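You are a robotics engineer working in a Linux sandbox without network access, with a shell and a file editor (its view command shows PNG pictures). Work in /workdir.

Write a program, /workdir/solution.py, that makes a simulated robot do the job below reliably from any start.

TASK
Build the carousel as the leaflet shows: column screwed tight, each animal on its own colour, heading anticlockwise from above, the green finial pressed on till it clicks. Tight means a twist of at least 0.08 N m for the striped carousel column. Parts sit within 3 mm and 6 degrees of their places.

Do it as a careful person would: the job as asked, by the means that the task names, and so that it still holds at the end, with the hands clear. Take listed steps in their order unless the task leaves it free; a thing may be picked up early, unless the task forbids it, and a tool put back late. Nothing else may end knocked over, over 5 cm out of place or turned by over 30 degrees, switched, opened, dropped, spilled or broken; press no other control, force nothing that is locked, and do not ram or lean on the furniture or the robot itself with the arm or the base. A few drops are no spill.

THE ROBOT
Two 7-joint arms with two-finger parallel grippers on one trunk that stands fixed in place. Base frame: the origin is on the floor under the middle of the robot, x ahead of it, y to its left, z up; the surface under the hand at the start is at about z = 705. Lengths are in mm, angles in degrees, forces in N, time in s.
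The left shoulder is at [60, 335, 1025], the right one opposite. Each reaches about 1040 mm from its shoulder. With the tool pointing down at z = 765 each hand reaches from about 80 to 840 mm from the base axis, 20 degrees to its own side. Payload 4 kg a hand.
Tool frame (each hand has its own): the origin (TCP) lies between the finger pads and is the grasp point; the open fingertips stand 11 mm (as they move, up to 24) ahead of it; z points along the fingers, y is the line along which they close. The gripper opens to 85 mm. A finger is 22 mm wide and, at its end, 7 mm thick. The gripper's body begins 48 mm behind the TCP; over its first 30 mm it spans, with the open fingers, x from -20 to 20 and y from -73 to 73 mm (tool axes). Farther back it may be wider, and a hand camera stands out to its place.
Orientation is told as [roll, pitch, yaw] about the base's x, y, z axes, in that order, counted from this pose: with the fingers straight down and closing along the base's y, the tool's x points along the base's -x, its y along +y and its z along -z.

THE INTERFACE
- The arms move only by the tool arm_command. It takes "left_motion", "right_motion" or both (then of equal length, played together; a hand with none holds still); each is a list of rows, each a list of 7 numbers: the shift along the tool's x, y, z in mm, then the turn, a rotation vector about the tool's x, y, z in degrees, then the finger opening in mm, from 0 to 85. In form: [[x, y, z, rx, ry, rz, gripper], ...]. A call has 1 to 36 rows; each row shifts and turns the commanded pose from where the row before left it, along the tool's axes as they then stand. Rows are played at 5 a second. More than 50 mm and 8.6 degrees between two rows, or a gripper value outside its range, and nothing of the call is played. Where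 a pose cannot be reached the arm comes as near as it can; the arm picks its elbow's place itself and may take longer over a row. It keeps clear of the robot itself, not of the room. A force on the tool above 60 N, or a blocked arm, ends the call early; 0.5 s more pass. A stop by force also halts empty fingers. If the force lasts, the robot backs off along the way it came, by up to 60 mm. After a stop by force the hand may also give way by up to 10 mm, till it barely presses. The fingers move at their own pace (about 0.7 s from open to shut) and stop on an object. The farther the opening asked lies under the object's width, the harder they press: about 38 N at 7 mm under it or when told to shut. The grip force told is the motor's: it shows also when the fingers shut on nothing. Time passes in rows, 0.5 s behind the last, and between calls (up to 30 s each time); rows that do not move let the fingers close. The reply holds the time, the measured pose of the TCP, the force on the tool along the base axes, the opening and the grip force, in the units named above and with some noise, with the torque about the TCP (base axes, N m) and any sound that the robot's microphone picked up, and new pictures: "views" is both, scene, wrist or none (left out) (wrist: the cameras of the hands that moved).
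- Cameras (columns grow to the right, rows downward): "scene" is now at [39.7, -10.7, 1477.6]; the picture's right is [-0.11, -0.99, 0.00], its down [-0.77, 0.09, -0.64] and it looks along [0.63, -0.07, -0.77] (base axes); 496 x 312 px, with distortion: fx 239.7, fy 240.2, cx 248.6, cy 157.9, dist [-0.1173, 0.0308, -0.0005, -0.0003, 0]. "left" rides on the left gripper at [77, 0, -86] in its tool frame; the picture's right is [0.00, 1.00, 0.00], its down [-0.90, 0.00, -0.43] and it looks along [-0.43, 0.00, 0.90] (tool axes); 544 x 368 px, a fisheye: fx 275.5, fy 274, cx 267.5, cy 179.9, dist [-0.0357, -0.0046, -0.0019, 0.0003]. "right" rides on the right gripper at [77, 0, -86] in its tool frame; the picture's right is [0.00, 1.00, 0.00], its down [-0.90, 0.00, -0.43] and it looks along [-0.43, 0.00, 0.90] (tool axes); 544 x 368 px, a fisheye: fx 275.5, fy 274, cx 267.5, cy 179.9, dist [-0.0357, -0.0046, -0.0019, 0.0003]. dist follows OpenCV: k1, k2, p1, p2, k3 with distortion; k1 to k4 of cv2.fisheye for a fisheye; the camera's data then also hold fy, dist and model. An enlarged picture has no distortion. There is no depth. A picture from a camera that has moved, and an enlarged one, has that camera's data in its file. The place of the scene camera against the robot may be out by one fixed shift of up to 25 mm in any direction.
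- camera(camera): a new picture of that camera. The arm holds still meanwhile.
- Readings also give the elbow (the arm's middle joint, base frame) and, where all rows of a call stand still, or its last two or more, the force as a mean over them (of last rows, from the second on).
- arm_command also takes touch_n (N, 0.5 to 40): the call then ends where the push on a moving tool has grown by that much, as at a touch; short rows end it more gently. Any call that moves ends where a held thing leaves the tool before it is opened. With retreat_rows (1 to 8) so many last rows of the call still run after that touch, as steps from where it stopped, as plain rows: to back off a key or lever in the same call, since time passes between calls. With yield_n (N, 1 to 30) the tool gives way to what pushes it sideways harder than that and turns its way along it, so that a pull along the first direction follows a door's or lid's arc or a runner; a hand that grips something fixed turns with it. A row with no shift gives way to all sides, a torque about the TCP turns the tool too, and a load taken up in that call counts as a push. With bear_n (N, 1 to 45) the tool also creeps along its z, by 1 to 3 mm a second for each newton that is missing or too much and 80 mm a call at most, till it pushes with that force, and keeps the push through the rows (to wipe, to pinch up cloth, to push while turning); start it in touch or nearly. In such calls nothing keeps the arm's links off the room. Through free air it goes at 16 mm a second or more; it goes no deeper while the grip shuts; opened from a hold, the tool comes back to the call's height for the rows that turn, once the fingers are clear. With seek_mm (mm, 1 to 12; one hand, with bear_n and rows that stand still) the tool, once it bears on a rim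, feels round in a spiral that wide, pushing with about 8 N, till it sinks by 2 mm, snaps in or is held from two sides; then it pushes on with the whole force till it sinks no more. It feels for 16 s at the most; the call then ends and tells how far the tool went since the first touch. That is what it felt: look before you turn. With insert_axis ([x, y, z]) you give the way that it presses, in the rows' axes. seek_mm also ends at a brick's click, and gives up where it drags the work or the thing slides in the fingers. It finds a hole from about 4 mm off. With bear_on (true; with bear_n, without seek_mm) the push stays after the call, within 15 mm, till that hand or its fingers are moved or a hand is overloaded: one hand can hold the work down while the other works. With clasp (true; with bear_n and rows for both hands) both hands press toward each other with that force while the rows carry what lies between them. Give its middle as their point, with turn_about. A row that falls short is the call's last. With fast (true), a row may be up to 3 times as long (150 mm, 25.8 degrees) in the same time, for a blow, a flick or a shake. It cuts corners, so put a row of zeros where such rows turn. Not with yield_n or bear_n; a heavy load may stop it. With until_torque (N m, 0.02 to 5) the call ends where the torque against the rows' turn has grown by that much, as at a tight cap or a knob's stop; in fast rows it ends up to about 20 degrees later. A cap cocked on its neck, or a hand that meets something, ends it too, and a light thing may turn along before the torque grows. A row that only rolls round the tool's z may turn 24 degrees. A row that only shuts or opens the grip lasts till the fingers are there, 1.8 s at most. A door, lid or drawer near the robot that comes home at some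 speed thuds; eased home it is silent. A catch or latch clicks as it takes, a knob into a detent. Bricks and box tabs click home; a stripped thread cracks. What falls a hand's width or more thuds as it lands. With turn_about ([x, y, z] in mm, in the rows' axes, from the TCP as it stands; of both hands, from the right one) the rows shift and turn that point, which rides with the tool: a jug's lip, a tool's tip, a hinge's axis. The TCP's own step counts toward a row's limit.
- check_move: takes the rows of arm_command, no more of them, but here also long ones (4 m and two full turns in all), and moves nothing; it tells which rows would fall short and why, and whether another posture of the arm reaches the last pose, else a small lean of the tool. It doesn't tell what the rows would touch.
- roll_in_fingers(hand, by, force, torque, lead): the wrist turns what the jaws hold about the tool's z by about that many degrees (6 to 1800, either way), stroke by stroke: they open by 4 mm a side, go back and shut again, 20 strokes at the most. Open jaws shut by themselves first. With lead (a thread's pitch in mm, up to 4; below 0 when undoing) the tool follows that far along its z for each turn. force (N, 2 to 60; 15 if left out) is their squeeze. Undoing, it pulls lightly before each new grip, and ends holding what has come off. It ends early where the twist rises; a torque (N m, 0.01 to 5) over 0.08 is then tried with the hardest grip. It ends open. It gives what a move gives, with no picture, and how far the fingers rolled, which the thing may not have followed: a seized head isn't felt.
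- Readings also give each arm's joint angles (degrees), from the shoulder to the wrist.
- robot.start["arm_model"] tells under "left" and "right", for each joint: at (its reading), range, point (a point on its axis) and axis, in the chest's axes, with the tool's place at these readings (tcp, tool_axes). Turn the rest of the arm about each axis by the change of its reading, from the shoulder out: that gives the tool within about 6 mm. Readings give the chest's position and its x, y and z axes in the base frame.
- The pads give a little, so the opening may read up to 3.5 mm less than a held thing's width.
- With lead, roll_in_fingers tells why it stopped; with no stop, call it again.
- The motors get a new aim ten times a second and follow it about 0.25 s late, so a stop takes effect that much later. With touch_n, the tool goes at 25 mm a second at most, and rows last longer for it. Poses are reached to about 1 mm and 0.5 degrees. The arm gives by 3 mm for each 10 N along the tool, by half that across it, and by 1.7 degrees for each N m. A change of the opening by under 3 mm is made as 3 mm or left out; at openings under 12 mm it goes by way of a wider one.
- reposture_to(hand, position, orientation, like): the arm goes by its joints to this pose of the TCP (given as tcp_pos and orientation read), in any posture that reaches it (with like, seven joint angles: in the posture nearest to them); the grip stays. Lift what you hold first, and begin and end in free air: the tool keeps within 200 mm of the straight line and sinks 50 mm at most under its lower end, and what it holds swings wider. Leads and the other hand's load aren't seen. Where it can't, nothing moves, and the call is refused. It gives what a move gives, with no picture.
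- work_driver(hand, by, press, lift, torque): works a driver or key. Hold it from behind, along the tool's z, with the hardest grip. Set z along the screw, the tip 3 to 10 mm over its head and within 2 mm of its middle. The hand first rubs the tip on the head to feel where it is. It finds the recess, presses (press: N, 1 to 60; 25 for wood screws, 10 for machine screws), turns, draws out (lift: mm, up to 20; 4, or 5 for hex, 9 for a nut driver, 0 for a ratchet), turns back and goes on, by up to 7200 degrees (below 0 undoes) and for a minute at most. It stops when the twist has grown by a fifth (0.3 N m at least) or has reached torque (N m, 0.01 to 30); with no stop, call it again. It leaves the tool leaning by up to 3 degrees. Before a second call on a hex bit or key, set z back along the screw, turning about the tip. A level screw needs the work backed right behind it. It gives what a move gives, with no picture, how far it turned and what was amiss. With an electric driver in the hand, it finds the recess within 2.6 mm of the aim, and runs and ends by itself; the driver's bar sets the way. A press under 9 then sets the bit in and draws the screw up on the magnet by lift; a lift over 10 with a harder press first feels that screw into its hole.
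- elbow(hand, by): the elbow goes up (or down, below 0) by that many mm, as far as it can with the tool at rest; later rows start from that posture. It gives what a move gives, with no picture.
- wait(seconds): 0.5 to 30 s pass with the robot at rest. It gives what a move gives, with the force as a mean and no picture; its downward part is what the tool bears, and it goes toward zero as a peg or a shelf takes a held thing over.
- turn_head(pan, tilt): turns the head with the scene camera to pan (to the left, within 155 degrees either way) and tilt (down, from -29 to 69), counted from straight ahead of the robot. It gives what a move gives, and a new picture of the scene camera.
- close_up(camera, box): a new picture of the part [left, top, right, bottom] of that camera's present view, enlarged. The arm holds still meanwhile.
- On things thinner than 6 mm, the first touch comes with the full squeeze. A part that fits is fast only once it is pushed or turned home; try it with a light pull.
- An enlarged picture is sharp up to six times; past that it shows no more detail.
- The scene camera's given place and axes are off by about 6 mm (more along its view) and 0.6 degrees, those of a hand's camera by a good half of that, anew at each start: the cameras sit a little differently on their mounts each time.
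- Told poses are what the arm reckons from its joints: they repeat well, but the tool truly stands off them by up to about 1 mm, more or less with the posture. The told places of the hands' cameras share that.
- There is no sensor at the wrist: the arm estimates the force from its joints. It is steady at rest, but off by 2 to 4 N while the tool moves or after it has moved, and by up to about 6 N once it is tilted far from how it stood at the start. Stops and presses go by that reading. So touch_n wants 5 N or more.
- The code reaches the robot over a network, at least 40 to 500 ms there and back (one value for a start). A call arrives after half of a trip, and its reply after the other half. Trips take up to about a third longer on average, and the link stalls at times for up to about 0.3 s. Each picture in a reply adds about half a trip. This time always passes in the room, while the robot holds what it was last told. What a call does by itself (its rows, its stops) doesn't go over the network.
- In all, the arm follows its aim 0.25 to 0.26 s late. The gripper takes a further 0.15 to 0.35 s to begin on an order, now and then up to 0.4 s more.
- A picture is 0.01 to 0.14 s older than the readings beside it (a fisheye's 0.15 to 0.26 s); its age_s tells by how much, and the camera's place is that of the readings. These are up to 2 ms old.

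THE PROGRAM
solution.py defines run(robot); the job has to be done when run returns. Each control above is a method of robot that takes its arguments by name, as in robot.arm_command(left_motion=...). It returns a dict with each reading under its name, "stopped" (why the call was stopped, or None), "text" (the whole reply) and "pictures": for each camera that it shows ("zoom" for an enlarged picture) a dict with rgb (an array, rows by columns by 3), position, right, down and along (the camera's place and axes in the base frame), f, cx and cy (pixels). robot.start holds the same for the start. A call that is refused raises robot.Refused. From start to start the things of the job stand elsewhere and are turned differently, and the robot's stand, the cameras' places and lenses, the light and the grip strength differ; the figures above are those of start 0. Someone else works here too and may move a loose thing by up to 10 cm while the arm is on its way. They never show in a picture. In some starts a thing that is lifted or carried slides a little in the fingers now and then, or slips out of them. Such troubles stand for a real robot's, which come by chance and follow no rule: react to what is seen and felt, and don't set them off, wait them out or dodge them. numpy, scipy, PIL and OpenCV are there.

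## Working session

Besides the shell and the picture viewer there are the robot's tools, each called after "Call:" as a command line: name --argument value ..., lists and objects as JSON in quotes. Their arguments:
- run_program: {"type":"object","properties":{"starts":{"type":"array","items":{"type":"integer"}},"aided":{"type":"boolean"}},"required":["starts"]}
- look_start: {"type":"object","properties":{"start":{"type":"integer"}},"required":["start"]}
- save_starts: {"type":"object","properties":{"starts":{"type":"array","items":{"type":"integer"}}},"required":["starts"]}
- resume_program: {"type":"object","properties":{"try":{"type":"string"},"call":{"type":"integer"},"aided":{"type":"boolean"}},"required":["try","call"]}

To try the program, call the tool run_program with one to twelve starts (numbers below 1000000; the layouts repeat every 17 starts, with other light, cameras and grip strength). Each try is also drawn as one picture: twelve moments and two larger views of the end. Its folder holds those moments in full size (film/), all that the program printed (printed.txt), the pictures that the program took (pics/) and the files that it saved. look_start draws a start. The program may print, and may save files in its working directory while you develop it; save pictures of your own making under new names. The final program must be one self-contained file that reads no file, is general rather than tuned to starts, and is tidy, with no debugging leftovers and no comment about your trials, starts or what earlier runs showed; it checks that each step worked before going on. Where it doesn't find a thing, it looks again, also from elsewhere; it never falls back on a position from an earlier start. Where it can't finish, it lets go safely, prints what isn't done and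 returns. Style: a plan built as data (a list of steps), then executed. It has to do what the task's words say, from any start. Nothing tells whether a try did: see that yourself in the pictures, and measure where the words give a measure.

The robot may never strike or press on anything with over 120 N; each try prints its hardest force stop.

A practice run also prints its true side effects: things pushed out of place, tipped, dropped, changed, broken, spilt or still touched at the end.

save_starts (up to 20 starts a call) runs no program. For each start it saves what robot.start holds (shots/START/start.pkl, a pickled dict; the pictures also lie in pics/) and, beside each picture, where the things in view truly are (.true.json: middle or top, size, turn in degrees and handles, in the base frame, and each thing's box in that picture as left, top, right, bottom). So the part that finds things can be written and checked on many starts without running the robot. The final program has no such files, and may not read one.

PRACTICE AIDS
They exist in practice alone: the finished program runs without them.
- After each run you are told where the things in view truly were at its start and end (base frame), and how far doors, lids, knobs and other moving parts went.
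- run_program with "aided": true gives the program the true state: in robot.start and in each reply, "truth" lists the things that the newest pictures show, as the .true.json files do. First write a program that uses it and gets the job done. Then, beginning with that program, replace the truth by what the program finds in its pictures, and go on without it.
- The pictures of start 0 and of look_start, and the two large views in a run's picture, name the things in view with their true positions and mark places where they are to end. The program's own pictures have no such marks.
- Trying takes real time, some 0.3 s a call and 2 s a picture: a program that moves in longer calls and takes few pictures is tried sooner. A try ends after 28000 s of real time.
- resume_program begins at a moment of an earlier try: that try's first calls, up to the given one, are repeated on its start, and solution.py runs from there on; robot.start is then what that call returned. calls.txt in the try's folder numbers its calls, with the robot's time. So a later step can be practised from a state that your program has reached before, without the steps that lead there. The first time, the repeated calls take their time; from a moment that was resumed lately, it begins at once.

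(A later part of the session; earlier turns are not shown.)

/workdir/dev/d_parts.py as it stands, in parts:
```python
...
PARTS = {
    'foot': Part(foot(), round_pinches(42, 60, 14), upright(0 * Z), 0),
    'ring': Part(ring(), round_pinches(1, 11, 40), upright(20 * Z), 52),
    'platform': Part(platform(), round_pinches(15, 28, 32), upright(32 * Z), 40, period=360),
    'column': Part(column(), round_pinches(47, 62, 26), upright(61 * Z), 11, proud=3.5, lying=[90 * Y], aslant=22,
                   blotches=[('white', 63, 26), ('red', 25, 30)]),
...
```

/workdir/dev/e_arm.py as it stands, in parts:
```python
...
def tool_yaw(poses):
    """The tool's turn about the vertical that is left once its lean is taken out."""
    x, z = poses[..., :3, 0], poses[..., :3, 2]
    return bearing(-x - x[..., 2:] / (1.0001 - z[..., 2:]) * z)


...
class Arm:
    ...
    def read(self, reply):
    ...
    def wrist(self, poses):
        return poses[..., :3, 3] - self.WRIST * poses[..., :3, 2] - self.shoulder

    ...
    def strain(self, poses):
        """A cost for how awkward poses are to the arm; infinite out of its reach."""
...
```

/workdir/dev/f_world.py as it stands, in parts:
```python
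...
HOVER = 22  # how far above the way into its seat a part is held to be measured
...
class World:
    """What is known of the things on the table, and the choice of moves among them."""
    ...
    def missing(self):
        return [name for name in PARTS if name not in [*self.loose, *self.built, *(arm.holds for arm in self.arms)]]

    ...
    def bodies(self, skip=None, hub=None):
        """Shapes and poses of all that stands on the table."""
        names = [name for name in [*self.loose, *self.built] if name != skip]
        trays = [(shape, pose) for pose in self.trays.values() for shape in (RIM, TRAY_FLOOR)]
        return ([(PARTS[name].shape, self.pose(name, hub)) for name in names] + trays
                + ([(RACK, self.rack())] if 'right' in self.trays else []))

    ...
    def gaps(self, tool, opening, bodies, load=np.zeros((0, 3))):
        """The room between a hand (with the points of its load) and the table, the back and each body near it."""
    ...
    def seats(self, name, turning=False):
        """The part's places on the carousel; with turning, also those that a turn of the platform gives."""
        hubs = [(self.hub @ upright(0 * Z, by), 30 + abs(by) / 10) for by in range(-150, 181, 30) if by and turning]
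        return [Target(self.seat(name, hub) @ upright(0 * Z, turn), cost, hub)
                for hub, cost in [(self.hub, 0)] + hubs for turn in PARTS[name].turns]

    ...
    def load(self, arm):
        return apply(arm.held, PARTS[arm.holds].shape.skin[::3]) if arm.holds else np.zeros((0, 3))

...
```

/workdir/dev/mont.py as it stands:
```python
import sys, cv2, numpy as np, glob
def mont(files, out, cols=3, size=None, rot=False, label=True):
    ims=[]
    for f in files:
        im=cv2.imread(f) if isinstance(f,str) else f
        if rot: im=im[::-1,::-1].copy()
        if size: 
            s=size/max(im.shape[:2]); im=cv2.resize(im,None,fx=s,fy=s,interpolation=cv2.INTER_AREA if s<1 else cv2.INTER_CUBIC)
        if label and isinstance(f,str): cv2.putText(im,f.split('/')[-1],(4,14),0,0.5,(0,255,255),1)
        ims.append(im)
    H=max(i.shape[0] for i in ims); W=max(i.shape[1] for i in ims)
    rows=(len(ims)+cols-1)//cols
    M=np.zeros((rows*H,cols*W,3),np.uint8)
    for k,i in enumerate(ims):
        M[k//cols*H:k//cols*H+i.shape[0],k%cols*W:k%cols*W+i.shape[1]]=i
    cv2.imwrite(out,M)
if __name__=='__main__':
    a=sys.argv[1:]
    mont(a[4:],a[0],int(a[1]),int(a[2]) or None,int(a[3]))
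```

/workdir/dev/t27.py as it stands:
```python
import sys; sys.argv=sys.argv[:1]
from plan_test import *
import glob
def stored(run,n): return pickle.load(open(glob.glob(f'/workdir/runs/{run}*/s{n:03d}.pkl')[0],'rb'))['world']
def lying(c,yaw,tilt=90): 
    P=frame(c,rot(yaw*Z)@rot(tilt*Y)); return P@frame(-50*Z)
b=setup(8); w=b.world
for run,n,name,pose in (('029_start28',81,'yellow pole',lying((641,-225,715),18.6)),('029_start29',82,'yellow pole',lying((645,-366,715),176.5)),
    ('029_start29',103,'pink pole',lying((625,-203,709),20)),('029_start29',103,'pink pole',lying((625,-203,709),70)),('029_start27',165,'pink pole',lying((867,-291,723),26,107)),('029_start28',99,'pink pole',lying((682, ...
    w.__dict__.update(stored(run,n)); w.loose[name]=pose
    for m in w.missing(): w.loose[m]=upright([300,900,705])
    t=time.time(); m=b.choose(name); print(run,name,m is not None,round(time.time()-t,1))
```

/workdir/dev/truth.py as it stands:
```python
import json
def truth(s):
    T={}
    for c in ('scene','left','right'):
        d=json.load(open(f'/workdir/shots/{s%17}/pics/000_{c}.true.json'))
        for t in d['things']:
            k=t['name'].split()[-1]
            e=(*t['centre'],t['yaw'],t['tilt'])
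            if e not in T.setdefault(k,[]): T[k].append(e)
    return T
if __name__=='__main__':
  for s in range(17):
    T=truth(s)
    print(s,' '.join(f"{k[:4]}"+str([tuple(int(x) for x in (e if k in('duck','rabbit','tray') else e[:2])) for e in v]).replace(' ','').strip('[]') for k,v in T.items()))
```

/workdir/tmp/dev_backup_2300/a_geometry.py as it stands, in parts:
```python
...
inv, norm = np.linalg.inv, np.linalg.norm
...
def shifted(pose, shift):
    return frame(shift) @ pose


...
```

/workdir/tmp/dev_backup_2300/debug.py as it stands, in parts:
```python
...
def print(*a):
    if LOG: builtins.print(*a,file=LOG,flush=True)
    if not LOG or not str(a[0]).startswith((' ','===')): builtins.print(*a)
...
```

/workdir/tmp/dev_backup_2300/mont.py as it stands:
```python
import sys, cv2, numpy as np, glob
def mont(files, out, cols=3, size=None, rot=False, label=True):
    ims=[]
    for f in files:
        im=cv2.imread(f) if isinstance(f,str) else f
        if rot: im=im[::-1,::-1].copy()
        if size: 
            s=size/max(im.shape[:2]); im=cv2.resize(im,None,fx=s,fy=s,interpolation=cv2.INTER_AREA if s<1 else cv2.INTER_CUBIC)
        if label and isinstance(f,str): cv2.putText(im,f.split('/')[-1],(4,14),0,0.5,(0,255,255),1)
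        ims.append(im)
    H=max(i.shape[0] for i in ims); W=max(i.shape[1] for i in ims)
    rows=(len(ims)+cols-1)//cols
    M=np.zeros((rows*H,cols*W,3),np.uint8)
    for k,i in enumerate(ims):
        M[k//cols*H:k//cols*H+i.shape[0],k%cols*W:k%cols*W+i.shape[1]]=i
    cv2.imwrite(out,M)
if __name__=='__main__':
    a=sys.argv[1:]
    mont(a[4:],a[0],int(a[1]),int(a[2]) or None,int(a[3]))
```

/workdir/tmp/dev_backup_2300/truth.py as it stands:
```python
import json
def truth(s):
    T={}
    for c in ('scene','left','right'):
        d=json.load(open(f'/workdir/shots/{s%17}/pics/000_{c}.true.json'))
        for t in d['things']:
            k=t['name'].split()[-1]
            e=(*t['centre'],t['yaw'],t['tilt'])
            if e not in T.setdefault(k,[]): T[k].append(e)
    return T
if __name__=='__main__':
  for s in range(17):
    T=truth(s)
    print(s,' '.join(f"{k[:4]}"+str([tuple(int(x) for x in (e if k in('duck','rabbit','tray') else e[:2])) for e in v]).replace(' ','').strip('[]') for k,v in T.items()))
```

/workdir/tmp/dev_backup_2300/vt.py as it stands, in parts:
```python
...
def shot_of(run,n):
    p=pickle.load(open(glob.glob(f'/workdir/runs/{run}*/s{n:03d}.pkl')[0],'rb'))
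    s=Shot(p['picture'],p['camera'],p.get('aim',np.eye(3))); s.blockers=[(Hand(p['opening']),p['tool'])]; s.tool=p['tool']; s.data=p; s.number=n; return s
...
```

```bash
cd /workdir/dev; cat d_parts.py e_arm.py
```

```text
# --------------------------------------------------------------------------------------------- parts

TABLE_Z = 705
RIM, TRAY_FLOOR, RACK = Rim(), board(260, 300, 6), board(200, 30, 20)

# The pads close along closing on a line of the part: centre, and half its length along line either way.
# A pinch with a cost is used only if need be.
Pinch = namedtuple('Pinch', 'centre closing line half width cost')
# pose: the tool in the part's frame with the fingertips at the pinch's centre; bites: how much farther
# they may go, deepest first, each with the length of line that then lies on the pads.
Grasp = namedtuple('Grasp', 'pose width cost bites')


def round_pinches(low, high, width, cost=0):
    return [Pinch((low + high) / 2 * Z, radial(angle), Z, (high - low) / 2, width, cost) for angle in range(0, 180, 15)]


def animal_pinches(tail, nose, head):
    """From nose to tail, which leaves the bore free, and by the cheeks."""
    tail, nose, head = (np.insert(np.array(point, float), 1, 0) for point in (tail, nose, head))
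    return [Pinch((tail + nose) / 2, unit(nose - tail), Y, 10, norm(nose - tail), 0), Pinch(head, Y, Z, 6, 20, 40)]


def grasps_of(pinch, most):
    leans = [lean for lean in (0, 5, 10, 15, 20, 25, 30, 37, 45, 53, 60, 75, 90) if lean <= most]
    for lean, side in product(leans, (1, -1)):
        for way in {lean, -lean}:
            ahead = rot(way * pinch.closing) @ unit(pinch.closing[2] * pinch.closing - Z)
            axes = np.stack([np.cross(side * pinch.closing, ahead), side * pinch.closing, ahead], 1)
            cornered = lean > (40 if pinch.half > 5 else 12)  # then the pads' lower corners have to stay off the ground
            raised = cornered * 4.5 * np.sign(axes[2, 0]) * X
            line = np.outer(np.arange(0.25 - pinch.half, pinch.half, 0.5), pinch.line @ axes) - raised
            bites = [(bite, ((abs(line[:, 0]) < 11) & (line[:, 2] < bite)).sum() / 2) for bite in range(13, -9, -1)]
            tool = frame(pinch.centre + axes @ raised - fingertip(pinch.width) * ahead, axes)
            yield Grasp(tool, pinch.width, pinch.cost, [(bite, length) for bite, length in bites if length >= 5])


class Part:
    """A kind of part.

    seat: its place in the frame of the carousel (under the foot's middle, x toward the red patch);
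    entry: how far above its seat it comes free; proud: how far above it rests till it is driven home;
    home: a stop lower than this over its resting place shows that it went on; overrun: how far under it the hand aims;
    period: the turn after which it looks the same (0 if round); turns: the ways round it may sit;
    twin: a turn after which it looks nearly the same; lying: turns that lay it on its side;
    aslant: how far off its axis it has to be seen from;
    blotches: paint, height and size of what shows of it from afar, if that is not all of it.
    """

    def __init__(self, shape, pinches, seat, entry, proud=0, home=20, overrun=8, period=0, turns=range(0, 360, 15),
                 twin=0, lying=(), aslant=0, blotches=None):
        self.shape, self.seat, self.entry, self.proud, self.overrun = shape, seat, entry, proud, overrun
        self.home = min(home, 0.45 * (entry - proud))
        self.period, self.turns, self.twin, self.aslant = period, turns, twin, aslant
        self.coarse = 2 if shape.radius > 60 else 1  # a big part is sought in bigger steps
        self.blotches = blotches or [(shape.paint, min(shape.centre[2], 14), 2 * shape.radius)]
        self.grasps = [grasp for pinch in pinches for grasp in grasps_of(pinch, 90 if lying else 60)
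                       if angle_between(apply(grasp.pose, [77, 0, -86]) - shape.centre, Z) >= aslant]
        self.yaws = wrap(np.arange(0, period or 1, 6 if self.coarse > 1 else 15), period or 1)
        self.rests = [self.rest(yaw * Z) for yaw in self.yaws]
        self.rests += [self.rest(yaw * Z, turn) for turn in lying for yaw in range(0, 360, 8 if aslant else 15)]

    def rest(self, yaw, turn=(0, 0, 0)):
        """The part's pose with its centre over the origin, as it rests on the plane z = 0."""
        pose = frame(axes=rot(yaw) @ rot(turn))
        return shifted(pose, [*-apply(pose, self.shape.centre)[:2], -apply(pose, self.shape.skin)[:, 2].min()])


POLES = [f'{paint} pole' for paint in PATCHES]
ANIMALS = {'dog': [(-27.9, 30.8), (29.7, 30.8), (17, 30)], 'duck': [(-27.6, 28), (29.9, 29), (14, 31)],
           'fish': [(-27.9, 19.2), (27.8, 19.2), (16, 20)], 'rabbit': [(-27.8, 9), (27.9, 26.5), (19, 25)]}
PARTS = {
    'foot': Part(foot(), round_pinches(42, 60, 14), upright(0 * Z), 0),
    'ring': Part(ring(), round_pinches(1, 11, 40), upright(20 * Z), 52),
    'platform': Part(platform(), round_pinches(15, 28, 32), upright(32 * Z), 40, period=360),
    'column': Part(column(), round_pinches(47, 62, 26), upright(61 * Z), 11, proud=3.5, lying=[90 * Y], aslant=22,
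                   blotches=[('white', 63, 26), ('red', 25, 30)]),
    **{name: Part(pole(), round_pinches(60, 96, 8) + round_pinches(88, 100, 8, cost=50),
                  upright(53 * radial(90 * k) + 35 * Z), 11, lying=[90 * Y], aslant=22,
                  blotches=[('amber', 50, 30), ('amber', 4, 40)])
       for k, name in enumerate(POLES)},
    **{name: Part(animal(PROFILES[name], PATCHES[k]), animal_pinches(*ANIMALS[name]),
                  upright(53 * radial(90 * k) + 46 * Z, 90 * k + 90), 89, period=360, turns=[0], twin=180,
                  lying=[90 * X, -90 * X])
       for k, name in enumerate(ANIMALS)},
    'canopy': Part(canopy(), round_pinches(27, 38, 26), upright(123.5 * Z), 46.5, home=6, period=90,
                   turns=range(0, 360, 90), twin=45),
    'finial': Part(finial(), round_pinches(11, 23, 23), upright(161.5 * Z), 8.5, proud=2, overrun=-0.5, lying=[81 * Y]),
}
SUPPORTS = [TRAY_FLOOR, RACK, *(PARTS[name].shape for name in ('foot', 'platform', 'canopy'))]  # what a part may lie on


# ----------------------------------------------------------------------------------------------- arm

class Trouble(Exception):
    """A step did not go as it should."""


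def camera_pose(picture):
    axes = np.array([picture['right'], picture['down'], picture['along']], float).T
    return frame(picture['position'], Rotation.from_matrix(axes).as_matrix())


def tool_yaw(poses):
    """The tool's turn about the vertical that is left once its lean is taken out."""
    x, z = poses[..., :3, 0], poses[..., :3, 2]
    return bearing(-x - x[..., 2:] / (1.0001 - z[..., 2:]) * z)


def clear_way(tool):
    """The steepest way up that keeps the pads in their planes."""
    return unit(Z - tool[2, 1] * tool[:3, 1])


class Arm:
    UPPER, FORE, WRIST = 421, 314, 309.5  # shoulder to elbow, elbow to wrist, wrist to TCP
    LONGEST, SHORTEST = 728, 290  # from the shoulder to the wrist

    def __init__(self, robot, side):
        self.robot, self.side, self.sign = robot, side, 1 if side == 'left' else -1
        self.shoulder = np.array([60, 335 * self.sign, 1025])
        self.rest = frame([370, 520 * self.sign, 980], attitude(200 * self.sign))
        self.heard = ''
        self.read(robot.start)
        self.gap, self.posture = min(self.opening, 85), [*map(float, self.joints[:6]), 0]
        self.lens = robot.start['pictures'][side]
        self.told_mount, self.correction = inv(self.pose) @ camera_pose(self.lens), np.eye(4)
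        self.holds = None  # the part in the fingers
        self.held, self.taken = None, None  # its pose there: as last measured, and as it was taken
        self.width, self.source = None, None  # its width, and where it came from

    @property
    def mount(self):
        return self.told_mount @ self.correction

    def read(self, reply):
        def reading(name):
            return np.array(reply[f'{self.side}_{name}'], float)
        turn = Rotation.from_euler('xyz', reading('orientation'), degrees=True).as_matrix()
        self.pose, self.opening = frame(reading('tcp_pos'), turn @ DOWN), float(reading('opening'))
        self.force, self.torque, self.joints = reading('contact_force'), reading('ft_torque'), reading('joint angles')
        self.heard += ''.join(line for line in reply['text'].splitlines() if line.startswith('heard'))
        return reply

    def wrist(self, poses):
        return poses[..., :3, 3] - self.WRIST * poses[..., :3, 2] - self.shoulder

    def roll(self, poses):
        """About what the last joint reads."""
        return wrap(160 - self.sign * (tool_yaw(poses) - bearing(self.wrist(poses)))) + 20

    def strain(self, poses):
        """A cost for how awkward poses are to the arm; infinite out of its reach."""
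        wrist = self.wrist(poses)
        span = norm(wrist, axis=-1)
        slope = np.arcsin(wrist[..., 2] / span) - np.arccos(
            np.clip((span ** 2 + self.FORE ** 2 - self.UPPER ** 2) / (2 * span * self.FORE), -1, 1))
        forearm = np.cos(slope)[..., None] * radial(bearing(wrist)) + np.sin(slope)[..., None] * Z
        bend, roll = angle_between(forearm, poses[..., :3, 2]), abs(self.roll(poses))
        across = -self.sign * poses[..., 1, 3]
        cost = (angle_between(poses[..., :3, 2], -Z) + 0.05 * roll + 0.5 * np.maximum(roll - 140, 0)
                + 0.4 * np.maximum(span - 695, 0) + np.maximum(30 - bend, 0) + 0.5 * np.maximum(across - 150, 0))
        reached = (span < self.LONGEST) & (span > self.SHORTEST) & (bend > 12) & (bend < 112) & (across < 300)
        return np.where(reached, cost, np.inf)

    def aimed(self, point, axes, distance, above=0, aside=0):
        """The pose with these axes that has a point at a distance from the camera, at angles off its middle."""
        return frame(point - axes @ apply(self.mount, distance * rot([above, aside, 0]) @ Z), axes)

    def drawn_in(self, pose):
        """The pose, moved level toward the shoulder if it is out of reach."""
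        wrist = self.wrist(pose)
        excess = norm(wrist[:2]) - np.sqrt((self.LONGEST - 3) ** 2 - wrist[2] ** 2)
        return shifted(pose, -max(excess, 0) * radial(bearing(wrist)))

    def path(self, end, start=None, step=45.0):
        """Poses along the straight line, with the turn taken the way that the last joint allows."""
        start = self.pose if start is None else start
        yaw, lean, end_lean = tool_yaw(start), swing(-Z, start[:3, 2]), swing(-Z, end[:3, 2])
        turn, shift = wrap(tool_yaw(end) - yaw), end[:3, 3] - start[:3, 3]
        if abs(turn) > 25:
            roll = self.joints[6] + wrap(self.roll(start) - self.joints[6])
            roll -= self.sign * (turn - wrap(bearing(self.wrist(end)) - bearing(self.wrist(start))))
            turn -= self.sign * 360 * round((self.roll(end) - roll) / 360)
        count = int(np.ceil(max(norm(shift) / step, np.hypot(turn, norm(end_lean - lean)) / 8.1, 1)))
        return [frame(start[:3, 3] + t * shift, rot(lean + t * (end_lean - lean)) @ attitude(yaw + t * turn))
                for t in np.arange(1, count + 1) / count]

    def play(self, rows, **options):
        """Plays rows of a shift and a turn; false if the call was stopped."""
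        rows = [[*map(float, row), float(self.gap)] for row in rows]
        for first in range(0, len(rows), 36):
            reply = self.read(self.robot.arm_command(**{f'{self.side}_motion': rows[first:first + 36]}, **options))
            DEBUG.call(self, reply, len(rows), options)
            if self.holds and self.opening < max(self.width - 9, 2):
                self.holds = None
                raise Trouble('it slipped out of the fingers')
            if reply['stopped']:
                return False
        return True

    def follow(self, poses, **options):
        steps = [inv(a) @ b for a, b in zip([self.pose] + poses, poses)]
        return self.play([[*step[:3, 3], *rotvec(step[:3, :3])] for step in steps], **options)

    def move(self, pose, step=45.0, **options):
        return self.follow(self.path(pose, step=step), **options)

    def shift(self, shift, step=25.0, **options):
        return self.move(shifted(self.pose, shift), step, **options)

    def overturned(self):
        """Whether the wrist has gone over to its other side, where its joints soon come to their ends."""
        return self.joints[5] < -20 and angle_between(self.pose[:3, 2], -Z) < 25

    def unwind(self):
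        """Rises, and goes by the joints to the rest pose in the posture that the arm began in."""
        self.move(self.drawn_in(shifted(self.pose, max(1020 - self.pose[2, 3], 0) * Z)))
        angles = Rotation.from_matrix(self.rest[:3, :3] @ DOWN.T).as_euler('xyz', degrees=True)
        self.read(self.robot.reposture_to(hand=self.side, position=(self.rest[:3, 3] + 40 * Z).tolist(),
                                          orientation=angles.tolist(), like=self.posture))
        DEBUG.say(' UNWOUND', self.joints)

    def grip(self, gap):
        self.gap = float(np.clip(gap, 0, 85))
        self.play(np.zeros((1, 6)))

    def view(self):
        return View(self.lens, self.pose @ self.mount)

    def shot(self, centre=None, radius=None):
        """A picture from the hand's camera: the whole view, or enlarged on a ball."""
        if centre is None:
            picture = self.robot.camera(camera=self.side)['pictures'][self.side]
        else:
            view = self.view()
            half = np.clip(radius * view.scale(centre) * 1.05, 45, 180)
            middle = np.clip(view.project(centre), half, view.size - half)
            box = [*map(float, middle - half), *map(float, middle + half)]
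            picture = self.robot.close_up(camera=self.side, box=box)['pictures']['zoom']
        told = camera_pose(picture)
        aim = (self.pose @ self.told_mount)[:3, :3].T @ told[:3, :3]
        shot = Shot(picture, told @ frame(axes=aim.T) @ self.correction, aim)
        shot.blockers = [(Hand(round(self.opening)), self.pose)]
        DEBUG.shot(self, shot)
        return shot
```

```bash
cd /workdir; ls; ls tries 2>/dev/null | tail -15; cat dev/debug.py | head -120
```

```text
dev
pics
runs
shots
solution.py
start0
tmp
import pickle, time, os
np.set_printoptions(precision=2, suppress=True, linewidth=220)
def vec(v,d=1): return '('+','.join(f'{x:.{d}f}' for x in v)+')'
def show(T): return 'None' if T is None else f'{vec(T[:3,3])} y{heading(T):.1f} t{vec(swing(Z,T[:3,2])[:2])}'
def overlay(shot,items,s=1,gain=1.3):
    im=cv2.resize(np.clip(shot.picture['rgb'][:,:,::-1]*float(gain),0,255).astype(np.uint8),None,fx=s,fy=s,interpolation=cv2.INTER_CUBIC)
    for shape,pose in items:
        if pose is None: continue
        index,pixels,normals=shot.edges(shape,pose)
        if not len(index): continue
        scale=shot.scale(apply(pose,shape.edges[index,0]))
        miss=shot.seek(shape.channels[index],pixels,normals,np.maximum(.8*scale,2.5))/scale
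        for u,m in zip(pixels,miss):
            c=(0,255,0) if abs(m)<.25 else (255,255,0) if abs(m)<.5 else (255,0,255)
            cv2.circle(im,tuple(int(v) for v in ((u+.5)*s-.5)*16),14,c,-1,cv2.LINE_AA,4)
    return im
import builtins
LOG=open('log.txt','w') if __name__!='plan_test' and not os.getcwd().endswith('dev') else None
def print(*a):
    if LOG: builtins.print(*a,file=LOG,flush=True)
    if not LOG or not str(a[0]).startswith((' ','===')): builtins.print(*a)
class Debug:
    n=0; verbose=True; keep=True; truth=[]; clock=0; calls=0; stop_at=None; first=0
    def say(s,*a): print(*a)
    def end(s): pass
    def trace(s,e):
        import traceback
        if not isinstance(e,Trouble): print('BUG',traceback.format_exc()[-900:])
    def begin(s,builder,robot):
        s.builder=builder
        for name in ('arm_command','camera','close_up','reposture_to'):
            def wrapped(f=getattr(robot,name),**k):
                r=f(**k); s.calls+=1; s.clock=r.get('clock',s.clock)
                if r.get('truth'): s.truth=r['truth']
                return r
            try: setattr(robot,name,wrapped)
            except Exception as e: print('nowrap',e)
    def step(s,index,title):
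        b=s.builder; w=b.world; index+=s.first
        print(f'=== STEP {index} {title} call {s.calls} t {s.clock:.0f} cpu {time.process_time():.0f}')
        pickle.dump(dict(loose=w.loose,built=w.built,hub=w.hub,trays=w.trays,arms=[dict(correction=a.correction,gap=a.gap,pose=a.pose,joints=a.joints,told_mount=a.told_mount,lens=a.lens) for a in b.arms]),open(f'state{index:02d}.pkl','wb'))
        return index==s.stop_at
    def call(s,arm,reply,n,options):
        keys=('left_','right_','clock','chest','head pan','left joints allow','right joints allow','truth')
        notes=[l[:130] for l in reply['text'].split('\n') if l and not l.startswith(keys)]
        if s.verbose or notes: print(f"   #{s.calls} t{reply['clock']:.0f}",arm.side[0],n,vec(arm.pose[:3,3]),f'y{tool_yaw(arm.pose):.0f} l{angle_between(arm.pose[:3,2],-Z):.0f}','F'+vec(arm.force,0),f'M{arm.torque[2]} o{arm.opening} q{arm.joints[5]:.0f},{arm.joints[6]:.0f}',*[f'{k}={v}' for k,v in options.items()],*notes)
    def shot(s,arm,shot):
        s.n+=1; shot.number=s.n; s.last=shot
        if s.keep: pickle.dump(dict(picture=shot.picture,tool=arm.pose.copy(),side=arm.side,opening=round(arm.opening),camera=shot.camera.copy(),aim=shot.aim,mount=arm.mount.copy(),truth=s.truth,holds=arm.holds,held=arm.held,world={k:getattr(s.builder.world,k) for k in ('loose','built','hub','trays')}),open(f's{s.n:03d}.pkl','wb'))
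    def vs(s,name,pose):
        if pose is None or not s.truth: return ''
        kind=name.split()[-1]; shape=RIM if name=='tray' else PARTS[name].shape
        c=apply(pose,shape.centre); t=[t for t in s.truth if t['name'].split()[-1]==kind]
        if not t: return 'TRUTH none'
        t=min(t,key=lambda t:norm(np.array(t['centre'])-c))
        return f"T d{vec(c-t['centre'])} y{t['yaw']:.0f} t{t['tilt']}"
    def fit(s,name,shots,r,tag='',other=None):
        print(' FIT',name,tag,[x.number for x in shots],show(r.pose),round(r.share,2),int(r.count),f'| free {show(other.pose)} {other.share:.2f} {other.count}' if other else '',s.vs(name,r.pose))
        shape=RIM if name=='tray' else PARTS[name].shape
        if other and other.count>1.15*r.count: r=other
        f=f'f{shots[-1].number:03d}_{name.replace(" ","")}.jpg'
        if not os.path.exists(f): cv2.imwrite(f,overlay(shots[-1],[(shape,r.pose)],2 if name=='tray' else 1))
    def spots(s,name,wide,ranked): print(' SPOTS',name,wide.number,*[f'({p[0,3]:.0f},{p[1,3]:.0f}) {v:.2f}' for v,p in sorted(ranked,key=lambda g:-g[0])[:4]])
    def calibrated(s,arm,name,shots,pose,correction,fits):
        print(' CAL',arm.side,correction[:3,3],rotvec(correction[:3,:3]),show(pose),[(round(f.share,2),f.count) for f in fits],s.vs(name,pose))
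        for x in shots: cv2.imwrite(f'f{x.number:03d}_cal.jpg',overlay(x,[(PARTS[name].shape,pose)]))
    def held(s,arm,shot,r):
        s.fit(arm.holds,[shot],r,'held')
        if r.pose is not None:
            p=arm.pose@arm.held; print('  in hand change',vec(r.pose[:3,3]-p[:3,3]),vec(rotvec(r.pose[:3,:3]@p[:3,:3].T)))
    def lowered(s,arm,place,height): print(' LOWERED',arm.holds,f'height {height:.1f}',(arm.pose@arm.held-place)[:2,3])
    def chose(s,name,m):
        w=s.builder.world; a,b=w.loose[name]@m.grasp,m.target.pose@m.grasp
        print(' MOVE',name,m.arm.side,f'cost {m.cost:.0f} width {m.width:.0f}+{m.gap-m.width:.0f}',*[f'y{tool_yaw(t):.0f} l{angle_between(t[:3,2],-Z):.0f}' for t in (a,b)],'STAGE' if m.target.hub is None else f'turn {wrap(heading(m.target.hub)-heading(w.hub)):.0f}',f'cpu {time.process_time():.0f}')
DEBUG=Debug()
```

```bash
cd /workdir/runs; ls | tail -14; for r in $(ls -d 033*106* 033*109*); do echo == $r; grep -n -B14 "can not be brought" $r/log.txt | cut -c1-200; done
```

```text
031_start27
032_start27
033_start100
033_start101
033_start102
033_start103
033_start104
033_start105
033_start106
033_start107
033_start108
033_start109
033_start110
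033_start111
== 033_start106
59- SPOTS rabbit 34 (656,-524) 0.54 (867,-473) 0.12 (751,-499) 0.09
60- FIT rabbit spotted [36] (656.0,-526.5,711.1) y-78.3 t(-0.1,0.0) 0.96 183  
61-=== STEP 2 all parts found call 55 t 107 cpu 28
62-=== STEP 3 the ring on the axle call 55 t 107 cpu 28
63- MOVE ring left cost 103 width 40+13 y134 l20 y150 l20 turn 0 cpu 30
64-   #56 t116 r 13 (370.3,-519.7,979.9) y160 l0 F(0,0,1) M0.04 o85.2 q62,19
65-   #57 t121 l 19 (733.6,111.5,795.9) y134 l20 F(1,-1,0) M-0.03 o85.2 q42,41
66- FIT ring measured [37] (805.2,37.2,711.3) y-0.3 t(-0.1,-0.1) 0.91 193  
67- MOVE ring left cost 108 width 40+13 y135 l20 y150 l20 turn 0 cpu 33
68-   #59 t127 l 12 (803.0,39.5,762.8) y135 l21 F(1,0,-1) M-0.06 o53.3 q54,33
69- FIT ring hover [38] (804.7,37.6,711.3) y-0.3 t(-0.0,-0.1) 0.79 148  
70-   #61 t129 l 5 (802.1,39.3,738.8) y135 l20 F(-0,1,2) M0.12 o53.3 q53,32 touch_n=9
71-   #62 t131 l 1 (802.9,38.9,739.1) y135 l20 F(1,0,1) M-0.04 o39.7 q53,32
72-   #63 t133 l 3 (802.1,39.6,774.4) y135 l20 F(1,0,-1) M-0.05 o39.7 q56,32
73:Trouble with the ring on the axle: the ring can not be brought to its place in this grip
74:Trouble with the ring on the axle: the ring can not be brought to its place in this grip
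== 033_start109
116- FIT column measured [53] (727.6,98.1,710.7) y0.2 t(0.0,-0.2) 0.79 217  
117- MOVE column left cost 34 width 26+13 y165 l10 y150 l10 turn 0 cpu 41
118-   #97 t208 l 10 (725.7,98.7,851.9) y165 l10 F(0,-2,-0) M0.11 o39.0 q62,-3
119- FIT column hover [54] (727.1,97.7,710.7) y0.2 t(0.0,-0.1) 0.85 173  
120-   #99 t212 l 10 (725.4,98.5,774.8) y165 l10 F(-1,-3,0) M0.33 o39.0 q53,-2 touch_n=9
121-   #100 t214 l 1 (725.5,98.5,775.0) y165 l10 F(-1,-3,0) M0.34 o25.6 q53,-2
122-   #101 t215 l 3 (725.1,98.5,810.8) y165 l10 F(0,-2,-0) M0.16 o25.6 q57,-3
123-   #102 t219 l 11 (669.0,-56.4,915.8) y150 l10 F(0,-3,0) M0.14 o25.6 q74,-2
124- FIT platform seated [55] (706.9,-79.2,737.0) y-45.1 t(-0.0,0.0) 0.94 545  
125- FIT column held [56] (670.3,-57.3,850.1) y-14.7 t(-0.4,0.2) 0.67 136  
126-  in hand change (-0.2,-0.2,-1.3) (-0.4,0.2,0.0)
127-   #105 t223 l 8 (705.5,-79.3,864.3) y149 l10 F(-1,-3,-1) M0.07 o25.6 q80,-2
128- FIT column held [57] (707.0,-79.7,798.5) y-15.2 t(-0.0,-0.3) 0.66 135  
129-  in hand change (-0.3,-0.0,-0.1) (-0.0,-0.0,0.0)
130:Trouble with the column on the stud: the column can not be brought to its place in this grip
131:Trouble with the column on the stud: the column can not be brought to its place in this grip
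```

```bash
cd /workdir/runs; sed -n 74,100p 033_start106/log.txt | cut -c1-170; echo; sed -n 131,150p 033_start109/log.txt | cut -c1-170; cd /workdir/dev; cat vt.py | head -50; cat t24.py | head -40
```

```text
Trouble with the ring on the axle: the ring can not be brought to its place in this grip
   #64 t135 l 7 (804.3,39.3,768.6) y135 l20 F(-0,0,-0) M0.05 o39.7 q56,32
 FIT ring held [39] (806.1,37.5,740.5) y-0.3 t(-0.2,0.2) 0.76 116  
  in hand change (0.3,-0.3,-0.4) (-0.2,0.2,-0.0)
   #66 t138 l 8 (802.7,38.3,738.5) y135 l20 F(-1,2,1) M-0.15 o39.7 q52,32 touch_n=7 stopped in row 6 (left hand): the force on the tool changed by as much as was asked; t
   #67 t139 l 1 (801.8,39.5,738.1) y135 l20 F(0,0,1) M0.0 o49.9 q52,33
   #68 t140 l 1 (801.3,39.1,761.3) y135 l20 F(0,0,-2) M0.07 o49.9 q54,32
 MOVE ring left cost 110 width 40+13 y135 l20 y150 l20 turn 0 cpu 35
   #69 t145 l 10 (795.0,42.5,808.7) y150 l15 F(1,-1,-2) M-0.07 o49.9 q67,12
 FIT ring measured [40] (804.3,37.2,711.0) y-0.3 t(0.1,0.1) 0.93 175  
 MOVE ring left cost 106 width 40+13 y135 l20 y150 l20 turn 0 cpu 38
   #71 t150 l 9 (803.1,40.3,763.6) y135 l20 F(0,-1,-3) M0.03 o52.7 q56,32
 FIT ring hover [41] (804.1,37.2,711.1) y-0.3 t(0.1,0.1) 0.77 145  
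   #73 t153 l 5 (801.5,39.3,739.0) y135 l20 F(0,1,0) M0.03 o52.7 q53,33 touch_n=9
   #74 t154 l 1 (801.7,39.3,739.5) y135 l20 F(0,1,0) M0.03 o39.7 q53,33
   #75 t156 l 3 (801.6,39.4,774.8) y135 l20 F(-0,2,-2) M-0.06 o39.7 q56,32
   #76 t159 l 11 (682.5,-103.2,892.5) y135 l20 F(-0,1,0) M-0.09 o39.7 q56,15
 FIT foot seated [42] (730.5,-153.8,705.1) y-0.0 t(-0.0,0.0) 1.0 195  
 FIT ring held [43] (684.5,-104.5,863.5) y0.4 t(-0.1,0.1) 0.75 116  
  in hand change (-0.3,1.0,-0.6) (-0.1,0.2,-0.1)
   #79 t162 l 9 (727.9,-152.8,827.8) y135 l20 F(-0,1,-2) M-0.08 o39.7 q66,12
 FIT ring held [44] (729.5,-154.2,797.8) y-0.1 t(-0.2,-0.0) 0.88 134  
  in hand change (-0.5,-0.0,-1.0) (0.0,0.0,0.0)
   #81 t165 l 8 (728.6,-152.4,829.1) y150 l20 F(0,1,-1) M-0.05 o39.7 q66,-5
 FIT ring held [45] (730.5,-153.4,799.2) y14.8 t(-0.2,-0.0) 0.9 137  
  in hand change (-0.1,-0.1,0.1) (-0.1,0.1,0.0)
   #83 t170 l 9 (728.8,-153.5,757.2) y150 l20 F(-1,1,0) M0.01 o39.7 q58,-6 touch_n=7 stopped in row 9 (left hand): the force on the tool changed by as much as was asked; 

Trouble with the column on the stud: the column can not be brought to its place in this grip
   #107 t227 l 11 (725.9,97.8,805.5) y165 l10 F(-0,-3,-2) M0.1 o25.6 q57,-2
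 FIT column held [58] (727.3,97.9,740.2) y0.1 t(-0.1,0.1) 0.68 140  
  in hand change (0.4,0.4,0.5) (-0.0,-0.0,-0.0)
   #109 t230 l 8 (725.5,97.2,775.3) y165 l10 F(-1,-3,0) M0.17 o25.6 q53,-3 touch_n=7 stopped in row 5 (left hand): the force on the tool changed by as much as was asked; 
   #110 t232 l 1 (725.6,97.2,775.2) y165 l10 F(-1,-3,0) M0.17 o36.5 q53,-3
   #111 t233 l 4 (725.3,96.3,852.5) y165 l10 F(-0,-1,-1) M0.11 o36.5 q62,-3
 MOVE column left cost 33 width 26+13 y165 l10 y150 l10 turn 0 cpu 43
   #112 t236 l 10 (588.9,98.7,860.4) y-180 l30 F(-3,-1,-2) M0.12 o36.5 q13,-32
 FIT column measured [59] (727.8,97.8,710.7) y-0.3 t(0.0,-0.1) 0.79 217  
 MOVE column left cost 33 width 26+13 y165 l10 y150 l10 turn 0 cpu 44
   #114 t241 l 10 (725.7,98.2,851.7) y165 l10 F(1,-2,-2) M0.25 o39.0 q62,-3
 FIT column hover [60] (727.3,97.6,710.7) y-0.2 t(0.0,-0.1) 0.86 175  
   #116 t246 l 10 (725.2,97.8,775.8) y165 l10 F(-0,-5,1) M0.11 o39.0 q53,-3 touch_n=9
   #117 t247 l 1 (725.5,97.9,776.3) y165 l10 F(-2,-4,1) M0.29 o25.6 q52,-3
   #118 t248 l 3 (724.8,98.2,810.5) y165 l10 F(-0,-3,-1) M0.07 o25.6 q56,-3
   #119 t252 l 11 (668.7,-55.9,915.4) y150 l10 F(-0,-3,1) M0.28 o25.6 q74,-2
 FIT platform seated [61] (706.5,-79.2,736.9) y-45.1 t(-0.0,0.0) 0.95 545  
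 FIT column held [62] (669.7,-56.8,848.9) y-15.1 t(-0.1,0.1) 0.64 131  
  in hand change (-0.3,0.0,-0.9) (-0.1,0.0,-0.0)
import sys, glob, pickle, time, os; sys.path.insert(0,'/workdir/dev'); os.chdir('/workdir/dev')
from build import source
from mont import mont
from truth import truth
exec(source())
def shot_of(run,n):
    p=pickle.load(open(glob.glob(f'/workdir/runs/{run}*/s{n:03d}.pkl')[0],'rb'))
    s=Shot(p['picture'],p['camera'],p.get('aim',np.eye(3))); s.blockers=[(Hand(p['opening']),p['tool'])]; s.tool=p['tool']; s.data=p; s.number=n; return s
def bgr(s,k=1,gain=1.3): return overlay(s,[],k,gain)
exec(open('/workdir/dev/vt.py').read())
import re
def fit_held2(shape, shot, pose, tool):
    closing, up, pivot = tool[:3, 1], clear_way(tool), apply(tool, 15 * Z)
    pads = frame(pivot, np.stack([np.cross(closing, up), closing, up], 1))
    found = fit(shape, [shot], pose, [0.3, 0.6, 1, 0.7, 0.2, 1], about=pads)
    out=[found]
    for turns, spread, margin in (([0], [0.3, 0.6, 2, 0.7, 0.2, 1], 1), (range(-42, 43, 3), [3, 0.6, 3, 2, 3, 4], 1.3)):
        poses = [turned(pose, by * closing, pivot) for by in turns]
        guesses = search(shape, shot, poses, np.outer(np.arange(-21, 22, 1.5), up), blur=2)[:3]
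        slid = best_of(fit(shape, [shot], guess, spread, about=pads) for _, guess in guesses)
        out.append(slid)
    return out
def case(run,n):
    shot=shot_of(run,n); d=shot.data; name=d['holds']; shape=PARTS[name].shape
    if name in POLES: shot.blockers.append((Hand(0),shot.tool))
    world=World([]); world.__dict__.update(d['world']); shot.blockers+=world.blockers(name)
    pose=shot.tool@d['held']; DEBUG.truth=d['truth']
    r=fit_held2(shape,shot,pose,shot.tool)
    return name,pose,r
if __name__=='__main__':
  for n in (86,87,89):
    name,pose,r=case('029_start27',n)
    print(n,name,*[f'{f.share:.2f} {f.count} {DEBUG.vs(name,f.pose)} |' for f in r])
```

```bash
cd /workdir/dev; cat > t29.py <<'E'
exec(open('/workdir/dev/vt.py').read())
P=builtins.print
class FA(Arm):
    def __init__(s,side,shot):
        s.side=side; s.sign=1 if side=='left' else -1; s.shoulder=np.array([60,335*s.sign,1025]); s.pose=shot.tool; s.holds=None
for run,n in (('033_start106',39),('033_start109',57),('033_start109',56)):
    shot=shot_of(run,n); d=shot.data; name=d['holds']
    arm=FA(d['side'],shot); arm.holds=name; arm.held=d['held']; arm.width={'ring':40,'column':26}[name]
    w=World([arm]); w.__dict__.update(d['world'])
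    targets=w.seats(name)
    tools=np.array([t.pose for t in targets])@inv(arm.held)
    up=shifted(tools,(PARTS[name].entry+HOVER)*Z)
    P(run,name,'missing',w.missing())
    c=w.strain(arm,tools,PARTS[name].entry+HOVER)
    for t,u,k in zip(tools,up,c):
        if norm(arm.wrist(t))<760:
            g=[w.gaps(shifted(t,z*Z),arm.width+10,w.bodies()).min() for z in (0,.85*PARTS[name].home)]
            P(f'  y{tool_yaw(t):.0f} span {norm(arm.wrist(t)):.1f} {norm(arm.wrist(u)):.1f} cost {k:.0f} {arm.strain(t):.0f} {arm.strain(u):.0f} gaps',np.round(g,1))
E
python3 t29.py
```

```text
033_start106 ring missing []
  y135 span 723.0 728.7 cost inf 32 inf gaps [ 4.8 18. ]
  y150 span 722.4 728.1 cost inf 32 inf gaps [ 4.8 18. ]
  y165 span 730.0 735.7 cost inf inf inf gaps [ 4.8 18. ]
  y180 span 745.2 750.7 cost inf inf inf gaps [ 4.8 18. ]
  y105 span 748.1 753.6 cost inf inf inf gaps [ 4.8 18. ]
  y120 span 731.9 737.5 cost inf inf inf gaps [ 4.8 18. ]
033_start109 column missing []
  y120 span 726.9 732.7 cost inf 24 inf gaps [29.8 29.8]
  y135 span 722.5 728.4 cost inf 22 inf gaps [29.8 29.8]
  y150 span 722.1 727.9 cost 23 21 23 gaps [29.8 29.8]
  y165 span 725.6 731.4 cost inf 23 inf gaps [29.8 29.8]
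  y180 span 732.8 738.5 cost inf inf inf gaps [29.8 29.8]
  y-165 span 743.0 748.7 cost inf inf inf gaps [29.8 29.8]
  y-150 span 755.6 761.1 cost inf inf inf gaps [29.8 29.8]
  y75 span 758.6 764.1 cost inf inf inf gaps [29.8 29.8]
  y90 span 745.7 751.3 cost inf inf inf gaps [29.8 29.8]
  y105 span 734.8 740.6 cost inf inf inf gaps [29.8 29.8]
033_start109 column missing []
  y120 span 727.7 733.4 cost inf 25 inf gaps [29.8 29.8]
  y135 span 722.6 728.4 cost inf 22 inf gaps [29.8 29.8]
  y150 span 721.5 727.3 cost 23 21 23 gaps [29.8 29.8]
  y165 span 724.4 730.1 cost inf 23 inf gaps [29.8 29.8]
  y180 span 731.0 736.7 cost inf inf inf gaps [29.8 29.8]
  y-165 span 740.8 746.4 cost inf inf inf gaps [29.8 29.8]
  y-150 span 753.0 758.6 cost inf inf inf gaps [29.8 29.8]
  y90 span 747.5 753.0 cost inf inf inf gaps [29.8 29.8]
  y105 span 736.2 741.8 cost inf inf inf gaps [29.8 29.8]
```

```bash
cd /workdir; python3 - <<'E'
import pickle,glob,numpy as np
s=pickle.load(open(sorted(glob.glob('shots/*/start.pkl'))[0],'rb'))
m=s['arm_model']['left']
for j in (m['joints'] if 'joints' in m else m): print(j if isinstance(j,dict) else (j,m[j]))
E
grep -l check_move dev/*.py; grep -h -o "short[^;]*" runs/0[0-3]*/log.txt | cut -c1-100 | sort | uniq -c | sort -rn | head
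```

```text
('at', [-3.14, 20.84, -42.0, 86.47, 14.06, 78.11, 140.13])
('range', [[-175.0, 175.0], [-126.0, 126.0], [-175.0, 175.0], [2.0, 145.0], [-175.0, 175.0], [-117.0, 117.0], [-175.0, 175.0]])
('point', [[60.0, 330.0, -128.4], [59.7, 335.4, 0.0], [134.1, 345.8, 196.6], [205.1, 345.0, 394.7], [357.9, 209.2, 353.3], [437.3, 142.6, 331.4], [437.1, 142.5, 164.0]])
('axis', [[0.0, 0.0, -1.0], [-0.0548, 0.9985, 0.0], [0.3553, 0.0195, 0.9346], [0.5837, 0.7763, -0.2381], [0.7507, -0.6277, -0.2063], [0.6414, 0.7672, -0.0003], [-0.0004, 0.0, -1.0]])
('slides', [False, False, False, False, False, False, False])
('tcp', [437.0, 142.4, 21.9])
('tool_axes', [[-1.0, 0.0004, 0.0004], [0.0004, 1.0, 0.0], [-0.0004, 0.0, -1.0]])
      4 short by 
      2 short by 41
      1 short by 43
      1 short by 42
```

```bash
cd /workdir/dev; cat t25.py | head -30; cat t28.py | head -40; for r in 033_start111; do grep -n -A1 "FIT finial held" ../runs/$r/log.txt | cut -c1-150; done
```

```text
exec(open('/workdir/dev/t24.py').read().split("if __name__")[0])
def err(name,pose):
    s=DEBUG.vs(name,pose); m=re.search(r'd\((.*?)\)',s); return norm(np.array(m[1].split(','),float)) if m else np.nan
res=[]
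for f in sorted(glob.glob(f'../runs/{sys.argv[1]}*/log.txt')):
    run=f.split('/')[2]
    for l in open(f):
        m=re.match(r' FIT .* held \[(\d+)\]',l)
        if not m: continue
        name,pose,r=case(run,int(m[1]))
        old=new=r[0]
        for slid,margin in zip(r[1:],(1,1.3)):
            if slid.count>1.12*old.count and slid.share>margin*old.share: old=slid
            if slid.count*slid.share>1.15*margin**1.5*new.count*new.share and slid.share>margin*new.share: new=slid
        was=float(norm(np.array(re.search(r'T d\((.*?)\)',l)[1].split(','),float))) if 'T d' in l else np.nan
        e=(was,err(name,old.pose),err(name,new.pose)); res.append(e)
        if max(e)-min(e)>1 or max(e)>4: builtins.print(run,m[1],name,np.round(e,1),*[f'{x.share:.2f}/{x.count}/{err(name,x.pose):.1f}' for x in r if x.pose is not None],flush=True)
print(len(res),np.nanmean(res,0))
exec(open('t27.py').read().split('for run,n,name')[0])
for run,n,name,pose in (('029_start28',81,'yellow pole',lying((641,-225,715),18.6)),('029_start28',99,'pink pole',lying((682,-58,755),140))):
    w.__dict__.update(stored(run,n)); w.loose[name]=pose
    for m in w.missing(): w.loose[m]=upright([300,900,705])
    print(run,name,{k:vec(v[:3,3],0) for k,v in w.loose.items()},w.built)
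    names={id(p.shape):k for k,p in PARTS.items()}; names.update({id(RIM):'rim',id(RACK):'rack',id(TRAY_FLOOR):'floor'})
    for P in (pose,pose@frame(100*Z,rot(180*X))):
        for g in PARTS[name].grasps:
            T=P@g.pose
            if not g.bites or T[2,2]>-.999: continue
            T=T@frame(g.bites[-1][0]*Z)
            print('  ',g.cost,g.bites[-1],round(tool_yaw(T)),vec(T[:3,3],0),{names[id(s)]:round(float(x),1) for s,p in w.bodies(name) for x in w.gaps(T,15,[(s,p)])[2:] if x<8},[round(float(a.strain(T))) if a.strain(T)<1e5 else None for a in b.arms])
579: FIT finial held [178] (626.9,-61.8,996.3) y-31.8 t(0.3,0.2) 0.94 125  
580-  in hand change (0.1,-0.2,-0.5) (0.1,0.2,0.0)
--
582: FIT finial held [179] (636.3,-56.1,896.9) y-31.8 t(0.0,-0.1) 0.84 114  
583-  in hand change (0.1,-0.3,0.4) (-0.1,-0.1,-0.0)
--
589: FIT finial held [181] (627.8,-60.0,998.0) y-31.8 t(0.2,0.2) 0.92 123  
590-  in hand change (-0.2,0.2,0.2) (0.2,0.2,0.0)
--
592: FIT finial held [182] (637.7,-56.9,896.7) y-31.8 t(-0.3,-0.2) 0.84 114  
593-  in hand change (0.0,-0.1,-0.1) (-0.3,-0.1,-0.0)
--
601: FIT finial held [184] (620.5,-64.0,997.7) y-32.5 t(-10.5,20.0) 0.86 78  
602-  in hand change (-7.6,-3.9,-0.7) (-10.3,19.9,-0.6)
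--
604: FIT finial held [185] (641.3,-52.5,900.1) y-31.3 t(10.7,-19.9) 0.71 90  
605-  in hand change (5.6,3.0,3.3) (10.3,-19.9,0.5)
--
607: FIT finial held [186] (624.4,-60.8,899.7) y-33.9 t(-18.5,38.6) 0.9 71  
608-  in hand change (-10.9,-5.3,2.5) (-19.2,38.4,-1.9)
--
642: FIT finial held [201] (595.5,-31.1,990.4) y-16.1 t(31.6,51.0) 0.81 108  
643-  in hand change (0.5,0.5,0.3) (0.3,-0.2,-1.1)
--
645: FIT finial held [202] (635.2,-55.7,896.5) y-31.6 t(0.0,0.1) 0.83 109  
646-  in hand change (0.3,-0.1,-0.1) (0.1,-0.1,0.3)
```

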